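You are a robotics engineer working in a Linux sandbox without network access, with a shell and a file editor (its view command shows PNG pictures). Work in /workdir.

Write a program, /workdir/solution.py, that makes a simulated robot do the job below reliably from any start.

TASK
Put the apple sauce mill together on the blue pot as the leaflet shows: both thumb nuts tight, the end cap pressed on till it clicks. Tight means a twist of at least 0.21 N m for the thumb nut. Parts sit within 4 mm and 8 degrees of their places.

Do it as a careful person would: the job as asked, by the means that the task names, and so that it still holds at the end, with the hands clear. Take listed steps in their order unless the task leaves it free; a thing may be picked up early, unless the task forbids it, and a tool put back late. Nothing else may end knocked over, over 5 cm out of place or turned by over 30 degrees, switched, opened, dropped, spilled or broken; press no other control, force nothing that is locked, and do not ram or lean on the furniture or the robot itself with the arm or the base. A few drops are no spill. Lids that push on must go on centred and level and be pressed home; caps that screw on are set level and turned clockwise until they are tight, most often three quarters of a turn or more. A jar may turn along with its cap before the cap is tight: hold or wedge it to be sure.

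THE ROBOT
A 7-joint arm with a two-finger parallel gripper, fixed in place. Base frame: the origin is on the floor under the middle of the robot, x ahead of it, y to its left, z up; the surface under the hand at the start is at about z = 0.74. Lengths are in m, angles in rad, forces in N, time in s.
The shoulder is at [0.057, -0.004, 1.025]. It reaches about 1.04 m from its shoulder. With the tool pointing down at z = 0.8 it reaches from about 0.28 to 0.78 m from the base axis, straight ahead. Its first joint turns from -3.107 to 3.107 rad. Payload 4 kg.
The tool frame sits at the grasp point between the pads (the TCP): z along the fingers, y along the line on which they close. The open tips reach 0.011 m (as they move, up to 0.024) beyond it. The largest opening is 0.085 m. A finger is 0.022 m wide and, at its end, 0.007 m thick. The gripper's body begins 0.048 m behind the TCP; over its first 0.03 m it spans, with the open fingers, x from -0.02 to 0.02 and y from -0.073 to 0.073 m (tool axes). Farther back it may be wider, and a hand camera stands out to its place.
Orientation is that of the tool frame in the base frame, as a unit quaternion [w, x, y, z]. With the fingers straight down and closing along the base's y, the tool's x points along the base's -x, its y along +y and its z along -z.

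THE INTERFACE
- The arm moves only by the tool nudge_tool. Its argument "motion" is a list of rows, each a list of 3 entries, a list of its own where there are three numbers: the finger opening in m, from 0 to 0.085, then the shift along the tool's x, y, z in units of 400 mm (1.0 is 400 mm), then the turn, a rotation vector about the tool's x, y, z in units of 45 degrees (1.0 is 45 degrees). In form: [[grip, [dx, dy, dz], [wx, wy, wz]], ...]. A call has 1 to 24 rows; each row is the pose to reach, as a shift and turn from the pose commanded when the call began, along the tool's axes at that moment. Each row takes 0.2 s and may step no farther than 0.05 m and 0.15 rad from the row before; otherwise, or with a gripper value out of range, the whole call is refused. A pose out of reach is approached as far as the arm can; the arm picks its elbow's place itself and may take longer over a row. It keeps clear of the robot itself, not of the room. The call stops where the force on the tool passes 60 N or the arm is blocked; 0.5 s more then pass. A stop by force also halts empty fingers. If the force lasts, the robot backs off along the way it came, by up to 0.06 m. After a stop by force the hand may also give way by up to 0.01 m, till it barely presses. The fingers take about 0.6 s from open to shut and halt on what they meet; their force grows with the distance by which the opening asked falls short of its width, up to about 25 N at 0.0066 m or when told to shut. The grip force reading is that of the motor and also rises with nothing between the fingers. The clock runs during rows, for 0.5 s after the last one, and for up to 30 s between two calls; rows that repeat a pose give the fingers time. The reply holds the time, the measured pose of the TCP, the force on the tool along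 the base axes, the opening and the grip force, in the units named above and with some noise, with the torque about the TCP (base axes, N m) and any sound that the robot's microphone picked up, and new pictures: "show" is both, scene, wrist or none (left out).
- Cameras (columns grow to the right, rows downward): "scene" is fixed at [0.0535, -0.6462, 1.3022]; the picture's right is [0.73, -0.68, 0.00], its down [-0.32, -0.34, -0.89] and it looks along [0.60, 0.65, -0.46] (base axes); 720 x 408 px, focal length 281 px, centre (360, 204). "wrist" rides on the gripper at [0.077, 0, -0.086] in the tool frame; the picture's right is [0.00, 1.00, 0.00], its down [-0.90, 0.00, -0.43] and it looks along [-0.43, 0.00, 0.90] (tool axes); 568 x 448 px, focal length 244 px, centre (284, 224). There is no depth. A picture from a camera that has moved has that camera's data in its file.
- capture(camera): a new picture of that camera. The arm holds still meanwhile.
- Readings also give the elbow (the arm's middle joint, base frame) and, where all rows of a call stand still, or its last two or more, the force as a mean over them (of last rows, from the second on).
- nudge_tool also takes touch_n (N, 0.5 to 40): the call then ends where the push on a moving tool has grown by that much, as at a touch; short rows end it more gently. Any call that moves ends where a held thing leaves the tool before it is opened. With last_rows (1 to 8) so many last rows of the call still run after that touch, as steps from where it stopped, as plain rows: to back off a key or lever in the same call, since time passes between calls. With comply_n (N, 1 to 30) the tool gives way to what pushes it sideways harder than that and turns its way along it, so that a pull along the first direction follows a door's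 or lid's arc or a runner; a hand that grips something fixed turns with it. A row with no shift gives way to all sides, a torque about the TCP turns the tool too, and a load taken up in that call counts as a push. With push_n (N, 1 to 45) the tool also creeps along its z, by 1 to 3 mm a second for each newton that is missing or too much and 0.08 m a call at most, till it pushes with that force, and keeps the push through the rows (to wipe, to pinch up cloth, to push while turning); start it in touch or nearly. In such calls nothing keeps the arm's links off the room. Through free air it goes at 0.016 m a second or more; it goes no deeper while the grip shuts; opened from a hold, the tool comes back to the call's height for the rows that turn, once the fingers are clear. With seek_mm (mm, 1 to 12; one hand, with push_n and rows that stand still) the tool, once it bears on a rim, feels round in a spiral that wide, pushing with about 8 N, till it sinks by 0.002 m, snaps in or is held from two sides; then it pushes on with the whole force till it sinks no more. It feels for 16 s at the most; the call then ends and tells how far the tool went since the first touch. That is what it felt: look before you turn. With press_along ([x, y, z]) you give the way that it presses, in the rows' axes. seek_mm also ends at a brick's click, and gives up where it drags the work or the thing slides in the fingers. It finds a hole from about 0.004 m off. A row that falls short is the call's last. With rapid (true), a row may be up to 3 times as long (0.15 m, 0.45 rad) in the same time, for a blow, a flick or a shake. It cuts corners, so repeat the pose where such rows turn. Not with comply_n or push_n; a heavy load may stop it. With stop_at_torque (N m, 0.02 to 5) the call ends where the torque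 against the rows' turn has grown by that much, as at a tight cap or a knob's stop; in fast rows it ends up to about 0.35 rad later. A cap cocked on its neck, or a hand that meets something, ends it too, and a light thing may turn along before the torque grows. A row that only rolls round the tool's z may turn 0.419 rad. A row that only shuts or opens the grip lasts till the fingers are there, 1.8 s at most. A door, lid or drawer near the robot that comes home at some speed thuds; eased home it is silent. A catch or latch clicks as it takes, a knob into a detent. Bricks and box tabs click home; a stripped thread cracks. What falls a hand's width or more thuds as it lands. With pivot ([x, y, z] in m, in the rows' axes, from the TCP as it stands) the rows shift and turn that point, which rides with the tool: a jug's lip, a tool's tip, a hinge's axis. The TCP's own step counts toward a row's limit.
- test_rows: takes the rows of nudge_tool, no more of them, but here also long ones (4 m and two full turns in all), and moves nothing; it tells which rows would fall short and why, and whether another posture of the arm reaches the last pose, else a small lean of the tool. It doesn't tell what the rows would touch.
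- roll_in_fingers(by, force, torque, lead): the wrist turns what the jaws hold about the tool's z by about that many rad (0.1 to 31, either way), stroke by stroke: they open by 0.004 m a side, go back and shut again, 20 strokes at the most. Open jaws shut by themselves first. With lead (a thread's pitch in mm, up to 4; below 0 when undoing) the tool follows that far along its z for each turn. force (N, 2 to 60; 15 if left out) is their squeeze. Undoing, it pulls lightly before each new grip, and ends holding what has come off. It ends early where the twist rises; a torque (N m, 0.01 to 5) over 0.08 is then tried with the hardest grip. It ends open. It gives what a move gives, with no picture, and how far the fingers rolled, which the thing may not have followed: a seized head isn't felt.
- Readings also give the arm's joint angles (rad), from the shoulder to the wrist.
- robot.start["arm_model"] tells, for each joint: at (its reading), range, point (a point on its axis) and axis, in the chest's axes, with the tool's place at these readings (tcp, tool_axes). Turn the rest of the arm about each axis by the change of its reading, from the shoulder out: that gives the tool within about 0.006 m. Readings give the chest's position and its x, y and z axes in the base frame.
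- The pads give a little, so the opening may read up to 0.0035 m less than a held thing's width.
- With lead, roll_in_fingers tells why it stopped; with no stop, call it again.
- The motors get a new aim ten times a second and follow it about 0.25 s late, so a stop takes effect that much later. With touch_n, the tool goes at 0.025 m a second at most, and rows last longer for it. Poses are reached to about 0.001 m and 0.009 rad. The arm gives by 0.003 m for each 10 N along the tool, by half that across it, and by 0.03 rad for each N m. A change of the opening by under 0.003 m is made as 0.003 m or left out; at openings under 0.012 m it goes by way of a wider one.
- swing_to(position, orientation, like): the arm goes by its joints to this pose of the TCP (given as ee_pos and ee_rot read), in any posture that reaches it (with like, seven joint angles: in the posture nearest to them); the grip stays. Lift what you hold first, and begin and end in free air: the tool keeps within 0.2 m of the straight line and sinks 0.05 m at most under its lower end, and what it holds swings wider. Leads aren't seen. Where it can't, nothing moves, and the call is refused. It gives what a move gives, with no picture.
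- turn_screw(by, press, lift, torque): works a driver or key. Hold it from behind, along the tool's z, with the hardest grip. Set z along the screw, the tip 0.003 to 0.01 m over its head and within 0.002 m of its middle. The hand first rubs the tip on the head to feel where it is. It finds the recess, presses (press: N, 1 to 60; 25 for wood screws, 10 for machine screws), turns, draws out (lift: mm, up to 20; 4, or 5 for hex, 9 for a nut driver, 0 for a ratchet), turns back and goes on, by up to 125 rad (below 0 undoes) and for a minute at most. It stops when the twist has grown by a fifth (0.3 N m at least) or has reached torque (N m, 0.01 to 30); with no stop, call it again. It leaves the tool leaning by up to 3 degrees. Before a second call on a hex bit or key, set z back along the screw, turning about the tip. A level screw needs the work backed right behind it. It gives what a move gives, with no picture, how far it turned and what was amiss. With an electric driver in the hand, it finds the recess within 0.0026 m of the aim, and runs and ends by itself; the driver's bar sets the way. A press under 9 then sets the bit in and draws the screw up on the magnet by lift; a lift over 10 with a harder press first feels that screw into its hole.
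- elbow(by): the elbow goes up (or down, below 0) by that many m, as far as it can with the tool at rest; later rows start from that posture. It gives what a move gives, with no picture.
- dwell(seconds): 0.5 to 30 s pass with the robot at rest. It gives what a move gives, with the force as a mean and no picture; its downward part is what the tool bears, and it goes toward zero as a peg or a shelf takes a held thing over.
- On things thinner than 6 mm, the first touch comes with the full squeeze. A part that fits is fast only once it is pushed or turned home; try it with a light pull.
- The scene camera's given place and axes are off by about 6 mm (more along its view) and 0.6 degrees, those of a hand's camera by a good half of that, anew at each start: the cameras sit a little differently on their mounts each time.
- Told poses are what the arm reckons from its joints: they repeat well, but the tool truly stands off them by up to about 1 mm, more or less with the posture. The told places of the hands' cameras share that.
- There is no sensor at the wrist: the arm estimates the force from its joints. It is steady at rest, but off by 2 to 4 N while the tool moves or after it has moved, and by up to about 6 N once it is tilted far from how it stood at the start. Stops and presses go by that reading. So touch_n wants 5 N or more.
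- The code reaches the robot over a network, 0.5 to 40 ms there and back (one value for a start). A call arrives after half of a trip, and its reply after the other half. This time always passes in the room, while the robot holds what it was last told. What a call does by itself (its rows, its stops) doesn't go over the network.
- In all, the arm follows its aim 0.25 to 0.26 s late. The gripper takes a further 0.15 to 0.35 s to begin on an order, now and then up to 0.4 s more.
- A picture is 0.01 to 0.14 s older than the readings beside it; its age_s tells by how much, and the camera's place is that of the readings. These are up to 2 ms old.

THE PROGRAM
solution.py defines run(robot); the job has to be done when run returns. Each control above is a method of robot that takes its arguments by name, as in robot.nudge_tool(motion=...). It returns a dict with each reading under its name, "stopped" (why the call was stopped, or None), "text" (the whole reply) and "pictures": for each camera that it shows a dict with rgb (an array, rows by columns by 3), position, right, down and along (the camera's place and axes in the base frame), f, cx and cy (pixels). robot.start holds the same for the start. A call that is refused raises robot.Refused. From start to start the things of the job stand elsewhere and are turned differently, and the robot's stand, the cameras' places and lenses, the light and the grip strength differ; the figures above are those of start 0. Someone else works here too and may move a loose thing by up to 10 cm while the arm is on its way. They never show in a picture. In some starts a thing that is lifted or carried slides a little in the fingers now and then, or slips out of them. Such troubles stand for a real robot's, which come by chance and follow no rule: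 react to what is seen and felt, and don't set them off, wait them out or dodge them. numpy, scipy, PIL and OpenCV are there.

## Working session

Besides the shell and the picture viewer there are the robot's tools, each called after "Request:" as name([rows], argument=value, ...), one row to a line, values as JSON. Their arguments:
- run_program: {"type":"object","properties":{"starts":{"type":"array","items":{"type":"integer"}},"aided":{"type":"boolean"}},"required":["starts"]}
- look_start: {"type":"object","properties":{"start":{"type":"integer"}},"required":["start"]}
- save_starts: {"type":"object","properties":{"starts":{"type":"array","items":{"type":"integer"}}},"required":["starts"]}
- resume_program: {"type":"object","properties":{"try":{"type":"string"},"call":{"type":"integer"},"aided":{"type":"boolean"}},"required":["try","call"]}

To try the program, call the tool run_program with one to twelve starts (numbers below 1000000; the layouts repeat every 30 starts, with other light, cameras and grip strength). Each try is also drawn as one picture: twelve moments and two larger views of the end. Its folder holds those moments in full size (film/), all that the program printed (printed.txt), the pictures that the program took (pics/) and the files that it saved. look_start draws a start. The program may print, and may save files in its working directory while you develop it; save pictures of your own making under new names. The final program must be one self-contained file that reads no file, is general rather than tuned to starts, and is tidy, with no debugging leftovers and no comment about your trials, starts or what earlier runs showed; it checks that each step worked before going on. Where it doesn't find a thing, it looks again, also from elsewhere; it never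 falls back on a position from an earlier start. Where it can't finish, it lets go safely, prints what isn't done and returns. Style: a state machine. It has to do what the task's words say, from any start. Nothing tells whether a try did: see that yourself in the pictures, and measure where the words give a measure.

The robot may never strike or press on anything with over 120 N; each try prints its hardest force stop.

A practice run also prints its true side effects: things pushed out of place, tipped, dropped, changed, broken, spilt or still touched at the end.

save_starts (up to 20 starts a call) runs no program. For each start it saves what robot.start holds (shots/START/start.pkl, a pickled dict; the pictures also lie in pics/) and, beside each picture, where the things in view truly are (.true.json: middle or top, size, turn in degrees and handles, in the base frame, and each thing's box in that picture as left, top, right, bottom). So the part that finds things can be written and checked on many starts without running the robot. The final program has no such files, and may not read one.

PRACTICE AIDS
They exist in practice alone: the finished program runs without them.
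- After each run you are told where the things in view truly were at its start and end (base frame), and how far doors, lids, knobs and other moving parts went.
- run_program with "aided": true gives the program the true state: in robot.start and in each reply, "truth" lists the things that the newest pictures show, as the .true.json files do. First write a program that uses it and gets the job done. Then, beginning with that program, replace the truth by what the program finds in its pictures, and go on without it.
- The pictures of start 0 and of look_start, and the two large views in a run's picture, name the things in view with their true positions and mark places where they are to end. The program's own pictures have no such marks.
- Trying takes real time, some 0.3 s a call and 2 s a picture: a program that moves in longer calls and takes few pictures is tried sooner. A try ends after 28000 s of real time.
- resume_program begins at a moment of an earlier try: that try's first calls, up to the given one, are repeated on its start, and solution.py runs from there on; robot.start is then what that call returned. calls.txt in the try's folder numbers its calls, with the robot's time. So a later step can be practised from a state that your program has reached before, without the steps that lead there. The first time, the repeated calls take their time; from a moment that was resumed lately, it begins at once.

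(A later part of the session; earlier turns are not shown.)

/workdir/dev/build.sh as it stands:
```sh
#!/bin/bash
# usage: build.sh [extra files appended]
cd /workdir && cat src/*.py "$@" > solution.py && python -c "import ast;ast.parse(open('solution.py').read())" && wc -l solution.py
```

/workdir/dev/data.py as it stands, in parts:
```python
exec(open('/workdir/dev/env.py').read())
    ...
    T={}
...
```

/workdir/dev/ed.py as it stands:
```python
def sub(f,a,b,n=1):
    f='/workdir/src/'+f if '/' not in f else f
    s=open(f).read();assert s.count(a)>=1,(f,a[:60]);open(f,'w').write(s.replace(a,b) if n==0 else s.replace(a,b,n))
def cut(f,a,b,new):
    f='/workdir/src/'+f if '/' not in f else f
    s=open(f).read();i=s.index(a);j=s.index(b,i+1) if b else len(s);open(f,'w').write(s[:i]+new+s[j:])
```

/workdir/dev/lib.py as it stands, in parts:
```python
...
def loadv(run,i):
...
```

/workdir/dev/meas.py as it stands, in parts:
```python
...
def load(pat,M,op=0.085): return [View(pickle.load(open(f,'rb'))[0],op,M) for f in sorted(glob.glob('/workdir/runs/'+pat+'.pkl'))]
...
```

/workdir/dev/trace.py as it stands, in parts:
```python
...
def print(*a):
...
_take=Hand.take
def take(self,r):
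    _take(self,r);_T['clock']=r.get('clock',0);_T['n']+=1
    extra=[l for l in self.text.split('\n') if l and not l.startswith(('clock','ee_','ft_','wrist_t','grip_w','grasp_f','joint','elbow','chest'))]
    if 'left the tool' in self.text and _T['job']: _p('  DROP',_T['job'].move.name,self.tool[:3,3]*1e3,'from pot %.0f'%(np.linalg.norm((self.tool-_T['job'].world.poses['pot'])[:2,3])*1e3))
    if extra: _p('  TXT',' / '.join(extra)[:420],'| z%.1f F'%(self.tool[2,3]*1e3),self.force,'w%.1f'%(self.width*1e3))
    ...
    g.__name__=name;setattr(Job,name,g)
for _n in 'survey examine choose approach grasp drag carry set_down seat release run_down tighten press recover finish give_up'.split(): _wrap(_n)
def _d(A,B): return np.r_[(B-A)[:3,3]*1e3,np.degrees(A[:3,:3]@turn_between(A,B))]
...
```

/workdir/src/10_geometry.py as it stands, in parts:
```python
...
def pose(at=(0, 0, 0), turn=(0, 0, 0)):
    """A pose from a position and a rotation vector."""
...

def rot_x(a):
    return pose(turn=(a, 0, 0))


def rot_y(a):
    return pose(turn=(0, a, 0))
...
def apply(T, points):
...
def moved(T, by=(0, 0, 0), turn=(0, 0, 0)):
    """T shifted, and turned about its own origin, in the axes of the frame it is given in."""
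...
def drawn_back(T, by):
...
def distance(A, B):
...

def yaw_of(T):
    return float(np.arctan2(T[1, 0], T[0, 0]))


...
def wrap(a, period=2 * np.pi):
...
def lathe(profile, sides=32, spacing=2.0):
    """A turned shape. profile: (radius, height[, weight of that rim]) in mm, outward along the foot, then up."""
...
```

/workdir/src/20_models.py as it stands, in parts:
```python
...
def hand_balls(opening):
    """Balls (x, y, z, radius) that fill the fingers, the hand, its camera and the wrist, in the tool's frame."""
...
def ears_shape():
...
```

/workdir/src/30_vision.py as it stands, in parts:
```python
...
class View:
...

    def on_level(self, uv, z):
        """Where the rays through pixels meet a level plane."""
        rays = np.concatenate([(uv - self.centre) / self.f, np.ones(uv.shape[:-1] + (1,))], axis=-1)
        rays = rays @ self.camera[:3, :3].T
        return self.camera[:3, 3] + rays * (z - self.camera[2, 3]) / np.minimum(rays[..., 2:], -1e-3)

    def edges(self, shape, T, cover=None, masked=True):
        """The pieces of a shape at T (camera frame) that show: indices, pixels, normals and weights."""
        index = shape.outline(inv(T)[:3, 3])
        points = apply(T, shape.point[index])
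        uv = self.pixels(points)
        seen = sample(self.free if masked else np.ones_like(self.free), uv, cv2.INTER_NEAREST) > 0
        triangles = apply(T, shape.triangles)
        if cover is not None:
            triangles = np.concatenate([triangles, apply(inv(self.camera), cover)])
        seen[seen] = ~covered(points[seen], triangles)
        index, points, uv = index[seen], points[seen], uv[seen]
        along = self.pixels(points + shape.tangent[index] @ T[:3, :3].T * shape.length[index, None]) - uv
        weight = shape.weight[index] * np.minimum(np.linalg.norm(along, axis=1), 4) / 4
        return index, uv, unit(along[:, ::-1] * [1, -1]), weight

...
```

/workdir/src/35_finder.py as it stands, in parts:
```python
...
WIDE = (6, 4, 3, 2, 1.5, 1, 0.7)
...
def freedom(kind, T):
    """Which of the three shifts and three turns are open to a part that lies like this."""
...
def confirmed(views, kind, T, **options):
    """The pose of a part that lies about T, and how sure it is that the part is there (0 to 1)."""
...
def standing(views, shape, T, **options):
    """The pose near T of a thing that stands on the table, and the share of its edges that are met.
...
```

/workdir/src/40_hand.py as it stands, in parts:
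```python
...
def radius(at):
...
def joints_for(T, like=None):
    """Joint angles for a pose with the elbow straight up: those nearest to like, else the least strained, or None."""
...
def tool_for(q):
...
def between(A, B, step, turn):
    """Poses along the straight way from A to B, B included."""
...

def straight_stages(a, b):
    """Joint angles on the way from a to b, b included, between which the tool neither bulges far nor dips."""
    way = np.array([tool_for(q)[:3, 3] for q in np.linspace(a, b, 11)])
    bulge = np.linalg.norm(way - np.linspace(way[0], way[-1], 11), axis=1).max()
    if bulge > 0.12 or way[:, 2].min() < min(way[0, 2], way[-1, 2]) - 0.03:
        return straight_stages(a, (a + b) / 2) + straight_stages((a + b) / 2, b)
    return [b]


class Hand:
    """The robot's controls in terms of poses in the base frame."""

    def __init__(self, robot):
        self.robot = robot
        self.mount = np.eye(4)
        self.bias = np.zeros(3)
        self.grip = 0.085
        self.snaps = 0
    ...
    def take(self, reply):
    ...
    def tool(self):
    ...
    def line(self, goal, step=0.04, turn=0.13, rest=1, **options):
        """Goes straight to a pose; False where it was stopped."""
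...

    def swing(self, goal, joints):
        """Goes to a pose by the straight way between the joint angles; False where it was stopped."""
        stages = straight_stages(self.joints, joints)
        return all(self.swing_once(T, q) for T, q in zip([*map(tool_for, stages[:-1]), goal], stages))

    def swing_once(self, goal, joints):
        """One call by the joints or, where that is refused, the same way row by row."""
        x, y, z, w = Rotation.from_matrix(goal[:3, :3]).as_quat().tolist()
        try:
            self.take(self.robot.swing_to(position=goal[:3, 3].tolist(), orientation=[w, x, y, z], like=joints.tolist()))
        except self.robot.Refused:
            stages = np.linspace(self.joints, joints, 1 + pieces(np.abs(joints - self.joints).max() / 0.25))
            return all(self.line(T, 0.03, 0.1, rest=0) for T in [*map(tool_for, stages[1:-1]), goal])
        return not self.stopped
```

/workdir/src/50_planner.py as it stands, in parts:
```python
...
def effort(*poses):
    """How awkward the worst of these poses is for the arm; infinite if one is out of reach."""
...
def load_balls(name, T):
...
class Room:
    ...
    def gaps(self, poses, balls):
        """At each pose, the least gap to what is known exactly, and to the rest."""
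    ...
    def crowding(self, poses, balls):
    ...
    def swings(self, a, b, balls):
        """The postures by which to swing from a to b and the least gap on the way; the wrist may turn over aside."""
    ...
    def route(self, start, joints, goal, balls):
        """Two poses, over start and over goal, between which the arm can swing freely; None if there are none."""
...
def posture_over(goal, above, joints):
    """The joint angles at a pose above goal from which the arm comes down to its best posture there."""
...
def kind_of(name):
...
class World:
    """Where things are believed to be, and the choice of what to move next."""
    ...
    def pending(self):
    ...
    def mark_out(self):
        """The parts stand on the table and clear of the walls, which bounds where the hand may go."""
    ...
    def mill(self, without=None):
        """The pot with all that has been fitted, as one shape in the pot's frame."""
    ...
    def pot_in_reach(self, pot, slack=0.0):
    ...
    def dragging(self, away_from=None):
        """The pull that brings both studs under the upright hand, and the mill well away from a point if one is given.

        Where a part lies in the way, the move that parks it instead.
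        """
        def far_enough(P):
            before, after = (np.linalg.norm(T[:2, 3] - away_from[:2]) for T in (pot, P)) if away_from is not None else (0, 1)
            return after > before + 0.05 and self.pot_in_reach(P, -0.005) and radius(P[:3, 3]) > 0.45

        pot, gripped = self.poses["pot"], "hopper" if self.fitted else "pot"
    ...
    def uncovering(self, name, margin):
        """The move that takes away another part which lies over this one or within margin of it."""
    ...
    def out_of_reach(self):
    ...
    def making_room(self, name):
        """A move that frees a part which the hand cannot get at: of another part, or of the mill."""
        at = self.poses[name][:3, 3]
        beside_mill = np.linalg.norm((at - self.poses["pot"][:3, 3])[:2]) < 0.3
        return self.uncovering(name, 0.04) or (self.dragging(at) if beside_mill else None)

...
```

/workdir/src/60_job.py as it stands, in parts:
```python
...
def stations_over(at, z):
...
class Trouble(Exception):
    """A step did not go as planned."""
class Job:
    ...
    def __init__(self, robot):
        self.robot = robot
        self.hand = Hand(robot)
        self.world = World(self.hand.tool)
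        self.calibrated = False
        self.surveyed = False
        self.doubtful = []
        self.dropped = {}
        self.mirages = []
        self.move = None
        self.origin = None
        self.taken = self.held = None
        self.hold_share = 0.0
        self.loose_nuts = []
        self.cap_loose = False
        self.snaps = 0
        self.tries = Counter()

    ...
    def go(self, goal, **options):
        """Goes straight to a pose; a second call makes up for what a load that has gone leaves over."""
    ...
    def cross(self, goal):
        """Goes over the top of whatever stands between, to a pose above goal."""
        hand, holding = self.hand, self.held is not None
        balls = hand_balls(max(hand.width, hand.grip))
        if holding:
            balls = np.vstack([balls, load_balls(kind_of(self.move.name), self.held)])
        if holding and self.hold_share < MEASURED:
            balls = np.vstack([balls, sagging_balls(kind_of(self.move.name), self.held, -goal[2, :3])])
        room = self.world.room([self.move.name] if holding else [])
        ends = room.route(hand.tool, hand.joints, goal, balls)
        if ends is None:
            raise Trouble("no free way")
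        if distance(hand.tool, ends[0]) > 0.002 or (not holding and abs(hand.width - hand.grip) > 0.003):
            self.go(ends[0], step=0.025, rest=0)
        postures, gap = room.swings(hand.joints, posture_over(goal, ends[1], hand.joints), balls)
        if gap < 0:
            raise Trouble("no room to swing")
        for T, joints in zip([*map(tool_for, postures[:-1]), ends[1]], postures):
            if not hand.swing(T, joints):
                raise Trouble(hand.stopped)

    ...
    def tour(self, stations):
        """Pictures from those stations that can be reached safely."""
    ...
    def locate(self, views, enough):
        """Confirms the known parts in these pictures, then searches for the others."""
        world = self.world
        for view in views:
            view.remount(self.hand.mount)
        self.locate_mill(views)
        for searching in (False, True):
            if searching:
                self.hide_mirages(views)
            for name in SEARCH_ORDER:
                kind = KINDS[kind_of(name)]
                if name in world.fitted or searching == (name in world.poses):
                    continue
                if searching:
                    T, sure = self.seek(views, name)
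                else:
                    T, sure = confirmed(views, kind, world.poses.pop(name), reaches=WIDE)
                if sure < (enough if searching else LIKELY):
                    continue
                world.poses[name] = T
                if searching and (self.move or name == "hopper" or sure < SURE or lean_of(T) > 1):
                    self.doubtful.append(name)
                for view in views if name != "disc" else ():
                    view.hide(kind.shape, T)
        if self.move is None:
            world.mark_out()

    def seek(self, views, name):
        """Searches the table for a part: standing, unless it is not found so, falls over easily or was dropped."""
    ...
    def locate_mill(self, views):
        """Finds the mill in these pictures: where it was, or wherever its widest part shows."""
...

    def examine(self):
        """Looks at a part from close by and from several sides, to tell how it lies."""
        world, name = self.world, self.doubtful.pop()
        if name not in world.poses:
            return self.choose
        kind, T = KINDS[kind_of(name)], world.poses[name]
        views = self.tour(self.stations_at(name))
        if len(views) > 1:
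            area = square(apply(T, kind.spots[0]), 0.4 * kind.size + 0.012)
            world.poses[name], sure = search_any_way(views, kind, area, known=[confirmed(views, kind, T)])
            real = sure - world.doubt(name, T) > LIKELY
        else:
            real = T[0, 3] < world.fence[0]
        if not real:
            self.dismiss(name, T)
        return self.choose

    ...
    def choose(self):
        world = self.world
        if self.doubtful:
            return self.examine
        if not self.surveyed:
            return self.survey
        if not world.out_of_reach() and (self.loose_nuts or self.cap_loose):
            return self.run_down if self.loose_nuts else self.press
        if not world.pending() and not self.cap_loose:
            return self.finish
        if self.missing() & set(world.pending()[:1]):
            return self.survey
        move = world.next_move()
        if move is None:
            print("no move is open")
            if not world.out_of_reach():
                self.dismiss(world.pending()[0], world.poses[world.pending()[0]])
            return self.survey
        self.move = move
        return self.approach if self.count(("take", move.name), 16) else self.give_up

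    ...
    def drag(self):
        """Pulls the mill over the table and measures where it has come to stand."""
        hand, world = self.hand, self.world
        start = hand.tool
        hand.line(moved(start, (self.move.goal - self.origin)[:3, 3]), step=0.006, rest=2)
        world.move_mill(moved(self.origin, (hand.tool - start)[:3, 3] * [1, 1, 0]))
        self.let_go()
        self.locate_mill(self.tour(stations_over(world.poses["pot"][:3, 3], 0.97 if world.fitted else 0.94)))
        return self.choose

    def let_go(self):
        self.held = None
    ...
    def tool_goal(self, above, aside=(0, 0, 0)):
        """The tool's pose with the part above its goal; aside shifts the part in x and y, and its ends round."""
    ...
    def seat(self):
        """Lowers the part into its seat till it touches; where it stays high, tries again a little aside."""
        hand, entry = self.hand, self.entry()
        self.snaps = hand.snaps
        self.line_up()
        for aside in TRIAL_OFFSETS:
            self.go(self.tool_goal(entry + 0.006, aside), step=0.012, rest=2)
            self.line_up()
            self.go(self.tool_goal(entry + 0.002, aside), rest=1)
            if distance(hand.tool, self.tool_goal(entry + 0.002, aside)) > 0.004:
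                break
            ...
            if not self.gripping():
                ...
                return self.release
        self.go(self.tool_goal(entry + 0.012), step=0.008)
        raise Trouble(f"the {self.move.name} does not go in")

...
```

```bash
cd /workdir; sed -n 186,218p runs/032_start62/calls.txt | tr '\n' ';'; echo; grep -h "swing ended" runs/0{23,24,25,26,27,28,32}_*/log.txt | wc -l;  grep -c "swing ended" runs/0{26,28,32}_*/log.txt | grep -v ":0"; grep -h "swing ended" runs/0{26,28,32}_*/log.txt | head -40
```

```text
186 373.2 s capture;187 376.2 s nudge_tool;188 377.6 s nudge_tool;189 379.3 s nudge_tool;190 379.3 s capture;191 382.0 s nudge_tool;192 383.3 s nudge_tool;193 384.8 s nudge_tool;194 385.9 s nudge_tool;195 387.1 s nudge_tool;196 388.1 s nudge_tool;197 389.1 s nudge_tool;198 390.0 s nudge_tool;199 390.9 s nudge_tool;200 392.1 s nudge_tool;201 393.0 s nudge_tool;202 393.9 s nudge_tool;203 394.6 s nudge_tool;204 396.0 s nudge_tool;205 397.6 s nudge_tool;206 398.4 s nudge_tool;207 399.3 s nudge_tool;208 400.4 s nudge_tool;209 401.2 s nudge_tool;210 402.4 s nudge_tool;211 403.4 s nudge_tool;212 405.0 s nudge_tool;213 405.9 s nudge_tool;214 411.4 s swing_to;215 412.3 s nudge_tool;216 412.3 s capture;217 417.1 s nudge_tool;218 419.1 s nudge_tool;
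6
runs/032_start62/log.txt:3
[ 388 #197]   swing ended at [ 1.   0.8  1.3  1.7  2.1 -0.4 -1.9] not [ 0.2  0.4  0.1  1.6  1.1  0.5 -0.6]
[ 393 #202]   swing ended at [ 0.8  1.2  1.6  1.4  2.  -0.5 -2.3] not [ 0.5  0.8  0.7  1.3  1.1  0.5 -0.8]
[ 399 #208]   swing ended at [ 0.6  1.4  1.8  1.2  2.  -0.5 -2.5] not [ 0.5  1.   0.8  1.2  1.   0.4 -0.9]
```

```bash
cd /workdir; cat src/10_geometry.py src/20_models.py src/30_vision.py src/40_hand.py > solution.py; cat >> solution.py <<'E'
def run(robot):
    np.set_printoptions(precision=2,suppress=True)
    h=Hand(robot);h.grip=0;print(h.joints,h.tool[:3,3])
    for q in ([0.2,0.4,0.1,1.6,1.1,0.5,-0.6],[0.2,0.4,0.,1.6,1.1,0.5,-0.6],[0.5,0.8,0.7,1.3,1.1,0.5,-0.8]):
        q=np.array(q);goal=tool_for(q);print(goal[:3,3])
        x, y, z, w = Rotation.from_matrix(goal[:3, :3]).as_quat().tolist()
        try:
            h.take(robot.swing_to(position=goal[:3, 3].tolist(), orientation=[w, x, y, z], like=q.tolist()));print('ok',h.joints);break
        except robot.Refused as e: print(e)
E
```

```text
(no output)
```

Request:
resume_program(try="032_start62", call=191)

```text
start 62: the program ran to its end; ended at 382 s after 3 calls; force stops 0; side effects: mill rotor is still touched; picture: runs/035_start62/film.png
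truly, at the start (base frame, m): mill pot middle [0.69, 0.099, 0.813], turned 139.0 degrees; mill hopper middle [0.651, 0.424, 0.773], turned -78.0 degrees; sieve disc middle [0.58, -0.105, 0.75], turned -90.0 degrees; mill rotor middle [0.658, -0.128, 0.781], turned -118.0 degrees; spacer sleeve middle [0.513, 0.453, 0.755], turned 20.0 degrees; bridge bar middle [0.383, 0.11, 0.745], turned 96.0 degrees; mill crank middle [0.666, -0.211, 0.761], turned 36.0 degrees; thumb nut middle [0.45, 0.161, 0.749], turned -79.0 degrees; end cap middle [0.456, -0.159, 0.748], turned 41.0 degrees; rotor rest middle [0.715, -0.105, 0.756], turned -90.0 degrees; topping spoon middle [0.775, -0.29, 0.809], turned -90.0 degrees; topping spoon middle [0.775, -0.39, 0.809], turned -90.0 degrees; caddy deck middle [0.615, -0.458, 0.754], turned -90.0 degrees; spoon block middle [0.775, -0.395, 0.755], turned -90.0 degrees
truly, at the end (base frame, m): mill pot middle [0.658, 0.078, 0.813], turned 137.0 degrees; mill hopper middle [0.659, 0.078, 0.832], turned -43.0 degrees; sieve disc middle [0.658, 0.078, 0.812], turned -100.0 degrees; mill rotor middle [0.436, 0.2, 0.935], turned -19.0 degrees; spacer sleeve middle [0.513, 0.453, 0.755], turned 20.0 degrees; bridge bar middle [0.383, 0.11, 0.745], turned 96.0 degrees; thumb nut middle [0.45, 0.161, 0.749], turned -79.0 degrees; thumb nut middle [0.455, 0.461, 0.749], turned -71.0 degrees; end cap middle [0.456, -0.159, 0.748], turned 41.0 degrees
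[ 0.34  0.12  0.11  2.27  2.22 -0.43 -1.54] [0.43 0.19 0.95]
[ 0.74 -0.06  1.11]
it found no way there; nothing moved
[0.74 0.   1.11]
it found no way there; nothing moved
[ 0.83 -0.12  1.12]
it found no way there; nothing moved
```

```bash
cd /workdir; export OMP_NUM_THREADS=1; cat > dev/q4.py <<'E'
exec(open('/workdir/dev/lib.py').read())
d=loadv('032_start62',56);name,hold,goal,purpose=d['move'];hold=Hold(*hold)
G=moved(goal,(0,0,.027))@inv(d['held']);print(G[:3,3],joints_for(G),joints_for(G,np.array([0.34,0.12,0.11,2.27,2.22,-0.43,-1.54])))
w=World(np.eye(4));w.__dict__.update(pickle.load(open('/workdir/runs/032_start62/world050.pk','rb')));w.poses=d['poses']
room=w.room(['rotor']);balls=np.vstack([hand_balls(.01),load_balls('rotor',d['held'])])
q=np.array([0.34,0.12,0.11,2.27,2.22,-0.43,-1.54]);S=tool_for(q)
ends=room.route(S,q,G,balls);print(ends[0][:3,3],ends[1][:3,3])
P,gap=room.swings(q,posture_over(G,ends[1],q),balls);print(P,gap)
for p in np.linspace(q,P[0],9): print(p,tool_for(p)[:3,3],np.degrees(np.arccos(-tool_for(p)[2,2])))
print(straight_stages(q,P[0]))
E
python dev/q4.py
```

```text
[0.66 0.08 0.9 ] [ 0.13  0.81  0.    1.08 -0.    1.24  0.44] [ 0.13  0.81  0.    1.08  3.14 -1.24 -2.7 ]
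[0.43 0.19 0.96] [0.66 0.08 0.96]
[array([0.13, 0.77, 0.  , 0.97, 0.  , 1.4 , 0.44])] 0.031153449741331347
[ 0.34  0.12  0.11  2.27  2.22 -0.43 -1.54] [0.43 0.19 0.95] 32.84397043703218
[ 0.31  0.2   0.1   2.11  1.94 -0.2  -1.29] [0.56 0.17 1.  ] 44.28937604242616
[ 0.29  0.28  0.08  1.94  1.67  0.03 -1.05] [0.66 0.12 1.05] 52.63504251282782
[ 0.26  0.37  0.07  1.78  1.39  0.26 -0.8 ] [0.72 0.05 1.07] 56.0419478864224
[ 0.23  0.45  0.06  1.62  1.11  0.49 -0.55] [ 0.74 -0.    1.07] 53.70061874844378
[ 0.21  0.53  0.04  1.46  0.83  0.71 -0.3 ] [ 0.74 -0.03  1.05] 45.82026355828052
[ 0.18  0.61  0.03  1.29  0.56  0.94 -0.06] [ 0.71 -0.03  1.01] 33.38639014127942
[0.15 0.69 0.01 1.13 0.28 1.17 0.19] [0.69 0.01 0.98] 17.690909841732992
[0.13 0.77 0.   0.97 0.   1.4  0.44] [0.66 0.08 0.96] 0.0
[array([ 0.23,  0.45,  0.06,  1.62,  1.11,  0.49, -0.55]), array([0.13, 0.77, 0.  , 0.97, 0.  , 1.4 , 0.44])]
```

```bash
cd /workdir; cat src/10_geometry.py src/20_models.py src/30_vision.py src/40_hand.py > solution.py; cat >> solution.py <<'E'
def run(robot):
    np.set_printoptions(precision=2,suppress=True)
    h=Hand(robot);h.grip=0;q0=h.joints.copy();q1=np.array([0.13,0.77,0.,0.97,0.,1.4,0.44])
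    def sw(q,like=True):
        goal=tool_for(q)
        x, y, z, w = Rotation.from_matrix(goal[:3, :3]).as_quat().tolist()
        try:
            h.take(robot.swing_to(position=goal[:3, 3].tolist(), orientation=[w, x, y, z], **({'like':q.tolist()} if like else {})));print('ok',q,h.joints);return True
        except robot.Refused as e: print('no',q,str(e)[:20]);return False
    for t in (0.5,.375,.25,.125,.06,.125,.25,.375,.5,.75,1):
        sw(q0+t*(q1-q0))
E
```

```text
(no output)
```

Request:
resume_program(try="032_start62", call=191)

```text
start 62: the program ran to its end; ended at 396 s after 11 calls; force stops 0; side effects: mill rotor is still touched; picture: runs/036_start62/film.png
truly, at the start (base frame, m): mill pot middle [0.69, 0.099, 0.813], turned 139.0 degrees; mill hopper middle [0.651, 0.424, 0.773], turned -78.0 degrees; sieve disc middle [0.58, -0.105, 0.75], turned -90.0 degrees; mill rotor middle [0.658, -0.128, 0.781], turned -118.0 degrees; spacer sleeve middle [0.513, 0.453, 0.755], turned 20.0 degrees; bridge bar middle [0.383, 0.11, 0.745], turned 96.0 degrees; mill crank middle [0.666, -0.211, 0.761], turned 36.0 degrees; thumb nut middle [0.45, 0.161, 0.749], turned -79.0 degrees; end cap middle [0.456, -0.159, 0.748], turned 41.0 degrees; rotor rest middle [0.715, -0.105, 0.756], turned -90.0 degrees; topping spoon middle [0.775, -0.29, 0.809], turned -90.0 degrees; topping spoon middle [0.775, -0.39, 0.809], turned -90.0 degrees; caddy deck middle [0.615, -0.458, 0.754], turned -90.0 degrees; spoon block middle [0.775, -0.395, 0.755], turned -90.0 degrees
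truly, at the end (base frame, m): mill pot middle [0.658, 0.078, 0.813], turned 137.0 degrees; mill hopper middle [0.659, 0.078, 0.832], turned -43.0 degrees; sieve disc middle [0.658, 0.078, 0.812], turned -100.0 degrees; mill rotor middle [0.659, 0.079, 0.944], turned -42.0 degrees; spacer sleeve middle [0.513, 0.453, 0.755], turned 20.0 degrees; bridge bar middle [0.383, 0.11, 0.745], turned 96.0 degrees; mill crank middle [0.666, -0.211, 0.761], turned 36.0 degrees; thumb nut middle [0.45, 0.161, 0.749], turned -79.0 degrees; end cap middle [0.456, -0.159, 0.748], turned 41.0 degrees; rotor rest middle [0.715, -0.105, 0.756], turned -90.0 degrees; apple sauce mill leaflet middle [0.945, 0.016, 0.873], turned -91.0 degrees; topping spoon middle [0.775, -0.29, 0.809], turned -90.0 degrees
no [ 0.24  0.45  0.06  1.62  1.11  0.49 -0.55] it found no way ther
no [ 0.26  0.36  0.07  1.78  1.39  0.26 -0.8 ] it found no way ther
no [ 0.29  0.28  0.08  1.94  1.67  0.03 -1.05] it found no way ther
ok [ 0.32  0.2   0.1   2.11  1.95 -0.2  -1.3 ] [ 0.27  0.2   0.05  2.11  1.94 -0.19 -1.28]
ok [ 0.33  0.16  0.11  2.19  2.09 -0.32 -1.42] [ 0.33  0.16  0.11  2.19  2.1  -0.32 -1.44]
ok [ 0.32  0.2   0.1   2.11  1.95 -0.2  -1.3 ] [ 0.3   0.2   0.08  2.11  1.96 -0.19 -1.31]
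ok [ 0.29  0.28  0.08  1.94  1.67  0.03 -1.05] [ 0.26  0.28  0.05  1.95  1.78  0.04 -1.15]
ok [ 0.26  0.36  0.07  1.78  1.39  0.26 -0.8 ] [ 0.27  0.36  0.08  1.78  1.36  0.26 -0.77]
ok [ 0.24  0.45  0.06  1.62  1.11  0.49 -0.55] [ 0.24  0.44  0.06  1.62  1.11  0.48 -0.55]
ok [ 0.18  0.61  0.03  1.29  0.56  0.94 -0.06] [ 0.18  0.61  0.03  1.29  0.55  0.94 -0.05]
ok [0.13 0.77 0.   0.97 0.   1.4  0.44] [ 0.12  0.77 -0.01  0.97  0.01  1.4   0.44]
```

```bash
cd /workdir; export OMP_NUM_THREADS=1; python - <<'E'
exec(open('dev/ed.py').read())
cut('40_hand.py','    def swing(self',None,'''    def swing(self, goal, joints):
        """Goes to a pose by the straight way between the joint angles, in stages; False where it does not get there."""
        for _ in range(30):
            T, q = goal, joints
            while not (nearly_straight(self.joints, q) and self.swung(T, q)):
                if np.abs(q - self.joints).max() < 0.25:
                    self.line(T, 0.03, 0.1, rest=0)
                    break
                q = (self.joints + q) / 2
                T = tool_for(q)
            if self.stopped or T is goal:
                return not self.stopped
        return False

    def swung(self, goal, joints):
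        """One call by the joints; False where it is refused."""
        x, y, z, w = Rotation.from_matrix(goal[:3, :3]).as_quat().tolist()
        try:
            self.take(self.robot.swing_to(position=goal[:3, 3].tolist(), orientation=[w, x, y, z], like=joints.tolist()))
        except self.robot.Refused:
            return False
        return True
''')
cut('40_hand.py','def straight_stages','class Hand:','''def nearly_straight(a, b):
    """Whether the tool neither bulges far nor dips on the way between two sets of joint angles."""
    way = np.array([tool_for(q)[:3, 3] for q in np.linspace(a, b, 11)])
    bulge = np.linalg.norm(way - np.linspace(way[0], way[-1], 11), axis=1).max()
    return bulge < 0.12 and way[:, 2].min() > min(way[0, 2], way[-1, 2]) - 0.03


''')
sub('60_job.py','''            if not hand.swing(T, joints):
                raise Trouble(hand.stopped)''','''            if not hand.swing(T, joints):
                raise Trouble(hand.stopped or "the arm does not get there")''')
E
cat > dev/q5.py <<'E'
exec(open('/workdir/dev/lib.py').read())
import glob,os
rnd=np.random.default_rng(0);n=0
for run in sorted(glob.glob('/workdir/runs/03[2]_*')+glob.glob('/workdir/runs/02[78]_*')):
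    run=os.path.basename(run);group=[];done=0
    for f in sorted(glob.glob(f'/workdir/runs/{run}/v*.pkl')):
        d=pickle.load(open(f,'rb'))
        ok=d['state']=='survey' and 'hopper' in d['fitted'] and -d['tool'][2,2]>.9995 and np.linalg.norm((d['tool']-d['poses']['pot'])[:2,3])<.07
        if ok: group.append(int(f[-7:-4]))
        elif group:
            if len(group)>=3 and not done:
                done=1;D=[loadv(run,i) for i in group];V=[x['view'] for x in D];w=World(np.eye(4));w.poses=D[0]['poses'];w.fitted=D[0]['fitted']
                pot=w.poses['pot'];cover=np.concatenate([apply(w.poses[k],SHAPES[kind_of(k)].triangles) for k in w.fitted]);out=[]
                for shape,o in ((w.mill(),{}),(SHAPES['pot'],dict(cover=cover))):
                  for k in range(2):
                    P=moved(pot,(*rnd.normal(0,.0015,2),0),UP*.025*(1-2*k));T,s=standing(V,shape,P,**o)
                    out.append('%s %.2f'%(np.round(np.r_[(T-pot)[:2,3]*1e3,np.degrees(wrap(yaw_of(T)-yaw_of(pot)))],1),s))
                print(run,len(w.fitted),len(V),' | '.join(out),flush=True)
            group=[]
E
timeout 550 python dev/q5.py
```

```text
027_start13 6 4 [-0.1 -0.6 -0.1] 0.55 | [-0.1 -0.6 -0.1] 0.55 | [ 0.2  0.7 -0. ] 0.48 | [ 0.3  0.7 -0.1] 0.47
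027_start15 5 4 [-0.8 -0.5  0.1] 0.64 | [-0.8 -0.5  0.1] 0.64 | [-0.9 -0.3  0.1] 0.47 | [-0.9 -0.3  0.1] 0.47
027_start22 5 4 [-0.5  0.1  0.1] 0.61 | [-0.5  0.1  0.1] 0.61 | [-0.2  0.6  0.2] 0.42 | [-0.2  0.6  0.1] 0.42
027_start23 3 4 [-0.1  0.1 -0. ] 0.66 | [-0.1  0.1 -0. ] 0.66 | [ 0.2 -0.1  0.1] 0.53 | [ 0.2 -0.1  0.1] 0.54
027_start24 2 4 [-0.3 -0.   0. ] 0.60 | [-0.3 -0.   0. ] 0.60 | [ 0.5  0.5 -0.2] 0.57 | [ 0.5  0.5 -0.2] 0.57
027_start28 1 4 [ 0.1 -0.1 -0. ] 0.58 | [ 0.1 -0.1 -0. ] 0.58 | [ 1.6  0.8 -0.3] 0.51 | [ 1.6  0.8 -0.3] 0.50
027_start38 1 4 [-0.2 -0.1  0. ] 0.58 | [-0.2 -0.1  0. ] 0.58 | [-0.1  0.3  0.2] 0.53 | [-0.1  0.3  0.2] 0.53
027_start43 3 4 [ 0.1 -0.1 -0. ] 0.66 | [ 0.1 -0.1 -0. ] 0.66 | [ 0.3 -0.  -0.1] 0.57 | [ 0.3 -0.  -0.1] 0.57
027_start6 3 4 [-0.2 -0.1  0.1] 0.57 | [-0.2 -0.1  0.1] 0.57 | [-0.   0.2  0. ] 0.51 | [-0.   0.2  0. ] 0.51
028_start63 7 4 [-0.1 -0.   0. ] 0.62 | [-0.1 -0.   0. ] 0.62 | [ 0.2 -0.1  0.1] 0.54 | [ 0.2 -0.1  0.1] 0.54
032_start65 7 4 [ 0.1 -0.1  0. ] 0.56 | [ 0.1 -0.1  0. ] 0.56 | [ 0.1 -0.7 -0.2] 0.47 | [-0.   0.5 -0.2] 0.47
```

```bash
cd /workdir; export OMP_NUM_THREADS=1; python - <<'E'
exec(open('dev/ed.py').read())
sub('60_job.py','''        self.surveyed = False
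        self.doubtful = []''','''        self.surveyed = False
        self.measured_at = None
        self.doubtful = []''')
sub('60_job.py','''        if self.move is None:
            world.mark_out()
''','''        if self.move is None:
            world.mark_out()
            self.measured_at = world.poses["pot"]
''')
sub('60_job.py','''    def examine(self):''','''    def measure_mill(self):
        """Looks at the mill from all round, which alone tells well how it is turned."""
        world = self.world
        self.locate_mill(self.tour(stations_over(world.poses["pot"][:3, 3], 0.97 if world.fitted else 0.94)))
        self.measured_at = world.poses["pot"]
        return self.choose

    def mill_in_doubt(self):
        pot, before = self.world.poses["pot"], self.measured_at
        return before is None or distance(pot, before) > 0.0025 or abs(wrap(yaw_of(pot) - yaw_of(before))) > 0.01

    def examine(self):''')
sub('60_job.py','''            return self.survey
        if not world.out_of_reach() and''','''            return self.survey
        if self.mill_in_doubt():
            return self.measure_mill
        if not world.out_of_reach() and''')
sub('60_job.py','''        """Pulls the mill over the table and measures where it has come to stand."""''','''        """Pulls the mill over the table."""''')
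sub('60_job.py','''        self.locate_mill(self.tour(stations_over(world.poses["pot"][:3, 3], 0.97 if world.fitted else 0.94)))
        return self.choose

    def let_go''','''        return self.measure_mill

    def let_go''')
sub('60_job.py','''        self.go(self.tool_goal(entry + 0.012), step=0.008)
''','''        self.measured_at = None
        self.go(self.tool_goal(entry + 0.012), step=0.008)
''')
sub('/workdir/dev/trace.py','survey examine choose','survey examine measure_mill choose')
E
sed -n '/def locate_mill/,/def measure_mill/p' src/60_job.py; cat dev/fast.py dev/drop.py
```

```text
    def locate_mill(self, views):
        """Finds the mill in these pictures: where it was, or wherever its widest part shows."""
        world = self.world
        pot, shape, widest = world.poses["pot"], world.mill(), "hopper" if world.fitted else "pot"
        guesses = [pot]
        T, sure = search(views, KINDS[widest], AREA, [shift(z=world.poses[widest][2, 3])])
        if sure > FAINT:
            guesses.append(moved(pot, (T - pot)[:3, 3] * [1, 1, 0], wrap(yaw_of(T) - yaw_of(pot), np.pi) * UP))
        pot, share = max((standing(views, shape, guess) for guess in guesses), key=certainty)
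        if share < LIKELY:
            raise Trouble("the mill is not to be seen")
        world.move_mill(pot)
        for view in views:
            view.hide(shape, pot)

    def measure_mill(self):

def _tighten(self):
    self.loose_nuts.pop(0);return self.choose
Job.run_down=_tighten

# ================= dev: forced drops over the mill
_S=int(os.getcwd().split('start')[-1]) if 'start' in os.getcwd() else 0
_rnd=np.random.default_rng(_S);_todo=set(_rnd.choice(STEPS,3,replace=False)) if not globals().get('_DROPS') else set(_DROPS[_S%len(_DROPS)])
_seat=Job.seat
def seat(self):
    n=self.move.name
    if n in _todo:
        _todo.discard(n);r=_rnd.choice([0,0,.02,.05]);a=_rnd.uniform(0,6.3)
        if r==0:
            self.line_up();self.go(self.tool_goal(self.entry()+_rnd.uniform(0,.02)),step=.012,rest=2)
        else: self.go(moved(self.hand.tool,(r*np.cos(a),r*np.sin(a),0)),step=.012,rest=2)
        _p('FORCED DROP',n,r)
        self.hand.set_grip(self.hand.width+.02);self.hand.set_grip(0.0)
        raise Trouble('forced drop of the '+n)
    return _seat(self)
Job.seat=seat
```

```bash
cd /workdir; dev/build.sh; awk 'length>120{print FILENAME": "FNR": "length": "$0}' src/*.py; python - <<'E'
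import ast,re,collections
s=open('/workdir/solution.py').read();t=ast.parse(s)
words=collections.Counter(re.findall(r'[A-Za-z_]\w*',s))
for n in ast.walk(t):
    if isinstance(n,(ast.FunctionDef,ast.ClassDef)) and words[n.name]<2: print('unused',n.name)
    if isinstance(n,ast.Name) and isinstance(n.ctx,ast.Store) and words[n.id]<2: print('unused var',n.id)
    if isinstance(n,ast.Attribute) and isinstance(n.ctx,ast.Store) and len(re.findall(r'\.'+n.attr+r'\b',s))<2: print('unused attr',n.attr)
E
python -m pyflakes solution.py 2>&1 | head; grep -n "self.force\|hand.force" solution.py
```

```text
2095 solution.py
src/20_models.py: 38: 126:     side += [(0, half + 0.016, tip - z, 0.016) for z in (0.048, 0.06)] + [(0, y, -0.068, 0.02) for y in (0.015, 0.035, 0.053)]
src/20_models.py: 39: 126:     side += [(x, y, z, 0.01) for x in (-0.011, 0.011) for y, z in np.linspace((0.013, -0.085), (half + 0.008, tip - 0.05), 4)]
src/20_models.py: 70: 121:     wall = [(54, 0, 0.3), (54, 12, 0), (86.7, 66), (84.6, 66), (52.2, 9.7, 0.5), (52.2, 2.8, 0.5), (43, 2.8), (43, 0, 0)]
src/20_models.py: 75: 122:     return lathe([(0, 0), (50.6, 0, 0.3), (50.6, 3), (10, 3), (10, 20), (4.5, 20), (3.3, 19), (3.3, 8, 0), (0, 8)], 40, 3)
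src/20_models.py: 164: 125:         seen = np.cumsum((shape.weight * shape.length)[index] * np.linalg.norm(np.cross(shape.tangent[index], side), axis=1))
src/35_finder.py: 254: 125:     slid[:, :3, 3] = (np.outer(random.uniform(-0.003, 0.035, count), down) + random.normal(0, 0.002, (count, 3))) * (1, 0, 1)
src/40_hand.py: 86: 125:         self.snaps += any(line.startswith("heard") and ("snap" in line or "click" in line) for line in self.text.split("\n"))
src/40_hand.py: 142: 121:             self.take(self.robot.swing_to(position=goal[:3, 3].tolist(), orientation=[w, x, y, z], like=joints.tolist()))
src/50_planner.py: 215: 128:         return min(effort(A, drawn_back(A, 0.15)) + self.crowding([A, drawn_back(A, 0.06)], hand_balls(0.045)) for A in options)
src/50_planner.py: 252: 130:             if any(np.linalg.norm((low - high)[:2, 3]) > 0.001 and self.gaps(between(low, high, 0.01, 1), balls)[0].min() < -0.002
src/50_planner.py: 446: 125:             before, after = (np.linalg.norm(T[:2, 3] - away_from[:2]) for T in (pot, P)) if away_from is not None else (0, 1)
src/60_job.py: 345: 128:         world.poses[name], sure = confirmed(views if freedom(kind, T).all() else views[-1:], kind, T, reaches=WIDE, cover=cover)
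src/60_job.py: 594: 123:         undone = [f"fit the {name}" for name in self.world.pending()] + [f"tighten the {name}" for name in self.loose_nuts]
unused rot_x
unused __add__
unused on_level
unused attr force
python3.13: No module named pyflakes
928:        self.force = np.array(reply["ft_force"], float)
```

```bash
cd /workdir; python - <<'E'
exec(open('dev/ed.py').read())
sub('10_geometry.py','''def rot_x(a):
    return pose(turn=(a, 0, 0))


''','')
cut('30_vision.py','    def on_level(','    def edges(','')
sub('40_hand.py','''        self.force = np.array(reply["ft_force"], float)
''','')
sub('/workdir/dev/trace.py',"    _take(self,r);","    _take(self,r);self.force=np.array(r['ft_force'],float);")
sub('20_models.py','''    side += [(0, half + 0.016, tip - z, 0.016) for z in (0.048, 0.06)] + [(0, y, -0.068, 0.02) for y in (0.015, 0.035, 0.053)]
    side += [(x, y, z, 0.01) for x in (-0.011, 0.011) for y, z in np.linspace((0.013, -0.085), (half + 0.008, tip - 0.05), 4)]
''','''    side += [(0, half + 0.016, tip - z, 0.016) for z in (0.048, 0.06)]
    side += [(0, y, -0.068, 0.02) for y in (0.015, 0.035, 0.053)]
    link = np.linspace((0.013, -0.085), (half + 0.008, tip - 0.05), 4)
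    side += [(x, y, z, 0.01) for x in (-0.011, 0.011) for y, z in link]
''')
sub('20_models.py','''    wall = [(54, 0, 0.3), (54, 12, 0), (86.7, 66), (84.6, 66), (52.2, 9.7, 0.5), (52.2, 2.8, 0.5), (43, 2.8), (43, 0, 0)]
    return lathe(wall, 48, 4) + ears_shape()''','''    outside = [(54, 0, 0.3), (54, 12, 0), (86.7, 66)]
    inside = [(84.6, 66), (52.2, 9.7, 0.5), (52.2, 2.8, 0.5), (43, 2.8), (43, 0, 0)]
    return lathe(outside + inside, 48, 4) + ears_shape()''')
sub('20_models.py','''    return lathe([(0, 0), (50.6, 0, 0.3), (50.6, 3), (10, 3), (10, 20), (4.5, 20), (3.3, 19), (3.3, 8, 0), (0, 8)], 40, 3)''',
'''    hub = [(10, 3), (10, 20), (4.5, 20), (3.3, 19), (3.3, 8, 0), (0, 8)]
    return lathe([(0, 0), (50.6, 0, 0.3), (50.6, 3)] + hub, 40, 3)''')
sub('20_models.py','''        seen = np.cumsum((shape.weight * shape.length)[index] * np.linalg.norm(np.cross(shape.tangent[index], side), axis=1))
''','''        across = np.linalg.norm(np.cross(shape.tangent[index], side), axis=1)
        seen = np.cumsum((shape.weight * shape.length)[index] * across)
''')
sub('35_finder.py','''    slid[:, :3, 3] = (np.outer(random.uniform(-0.003, 0.035, count), down) + random.normal(0, 0.002, (count, 3))) * (1, 0, 1)
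''','''    slide = np.outer(random.uniform(-0.003, 0.035, count), down) + random.normal(0, 0.002, (count, 3))
    slid[:, :3, 3] = slide * (1, 0, 1)
''')
sub('40_hand.py','''        self.snaps += any(line.startswith("heard") and ("snap" in line or "click" in line) for line in self.text.split("\\n"))
''','''        sounds = " ".join(line for line in self.text.split("\\n") if line.startswith("heard"))
        self.snaps += "snap" in sounds or "click" in sounds
''')
sub('40_hand.py','''            self.take(self.robot.swing_to(position=goal[:3, 3].tolist(), orientation=[w, x, y, z], like=joints.tolist()))
        except self.robot.Refused:
            return False
        return True''','''            reply = self.robot.swing_to(position=goal[:3, 3].tolist(), orientation=[w, x, y, z], like=joints.tolist())
        except self.robot.Refused:
            return False
        self.take(reply)
        return True''')
sub('50_planner.py','''        return min(effort(A, drawn_back(A, 0.15)) + self.crowding([A, drawn_back(A, 0.06)], hand_balls(0.045)) for A in options)''',
'''        balls = hand_balls(0.045)
        return min(effort(A, drawn_back(A, 0.15)) + self.crowding([A, drawn_back(A, 0.06)], balls) for A in options)''')
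sub('50_planner.py','''            if any(np.linalg.norm((low - high)[:2, 3]) > 0.001 and self.gaps(between(low, high, 0.01, 1), balls)[0].min() < -0.002
                   for low, high in zip((start, goal), ends)):
                continue''','''            slanting = [way for way in zip((start, goal), ends) if level_distance(*way) > 0.001]
            if any(self.gaps(between(*way, 0.01, 1), balls)[0].min() < -0.002 for way in slanting):
                continue''')
sub('10_geometry.py','''def yaw_of(T):''','''def level_distance(A, B):
    return float(np.linalg.norm(A[:2, 3] - B[:2, 3]))


def yaw_of(T):''')
sub('50_planner.py','''            before, after = (np.linalg.norm(T[:2, 3] - away_from[:2]) for T in (pot, P)) if away_from is not None else (0, 1)
            return after > before + 0.05 and self.pot_in_reach(P, -0.005) and radius(P[:3, 3]) > 0.45''','''            away = away_from is None or level_distance(P, away_from) > level_distance(pot, away_from) + 0.05
            return away and self.pot_in_reach(P, -0.005) and radius(P[:3, 3]) > 0.45''')
sub('50_planner.py','''and the mill well away from a point if one is given.''','''and the mill well away from a pose if one is given.''')
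sub('50_planner.py','''        at = self.poses[name][:3, 3]
        beside_mill = np.linalg.norm((at - self.poses["pot"][:3, 3])[:2]) < 0.3
        return self.uncovering(name, 0.04) or (self.dragging(at) if beside_mill else None)''','''        beside_mill = level_distance(self.poses[name], self.poses["pot"]) < 0.3
        return self.uncovering(name, 0.04) or (self.dragging(self.poses[name]) if beside_mill else None)''')
sub('60_job.py','''        world.poses[name], sure = confirmed(views if freedom(kind, T).all() else views[-1:], kind, T, reaches=WIDE, cover=cover)
''','''        views = views if freedom(kind, T).all() else views[-1:]
        world.poses[name], sure = confirmed(views, kind, T, reaches=WIDE, cover=cover)
''')
sub('60_job.py','''        undone = [f"fit the {name}" for name in self.world.pending()] + [f"tighten the {name}" for name in self.loose_nuts]
        print("not done: " + (", ".join(undone + ["press the cap on"] * self.cap_loose) or "a last look at the mill"))''','''        undone = [f"tighten the {name}" for name in self.loose_nuts] + ["press the cap on"] * self.cap_loose
        undone += [f"fit the {name}" for name in self.world.pending()]
        print("not done: " + (", ".join(undone) or "a last look at the mill"))''')
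E
grep -n "rot_x\|on_level" dev/*.py | cut -c1-60 | head; dev/build.sh dev/trace.py; export OMP_NUM_THREADS=1; python dev/q1.py | tail -4; timeout 500 python dev/p1.py 'range(0,30,5)' | tail -8
```

```text
2186 solution.py
('pot', 'drag', np.float64(5.60987852984425), array([598.42, 207.87, 740.  ]), np.float64(8.537736462515939e-07)) 2.4184300899505615
('crank', 'park', np.float64(9.778193536173244), array([453.57,   0.64, 755.53]), np.float64(155.97349342132082)) 1.8219335079193115
('crank', 'park', np.float64(6.7256699955353385), array([485.65, 439.91, 749.26]), np.float64(57.295779513082316)) 2.2519378662109375
('crank', 'fit', np.float64(5.161992987636391), array([598.08, 208.55, 879.  ]), np.float64(8.537736462515939e-07)) 0.05555152893066406
load 1.8 {'pot': 136, 'hopper': 116, 'disc': 312, 'rotor': 624, 'sleeve': 312, 'bar': 124, 'nut': 312, 'crank': 336, 'cap': 312}
0 PARK bar  p-8 c3.0; PARK rotor  p0 c0.8; DRAG pot  140mm p0 c4.3 14s
5 DRAG pot  55mm p0 c3.1; PARK rotor  p0 c0.8; crank  p24 c2.4 16s
10 crank  p-45 c3.0 10s
15 crank  p24 c1.1 14s
20  11s
25  14s
```

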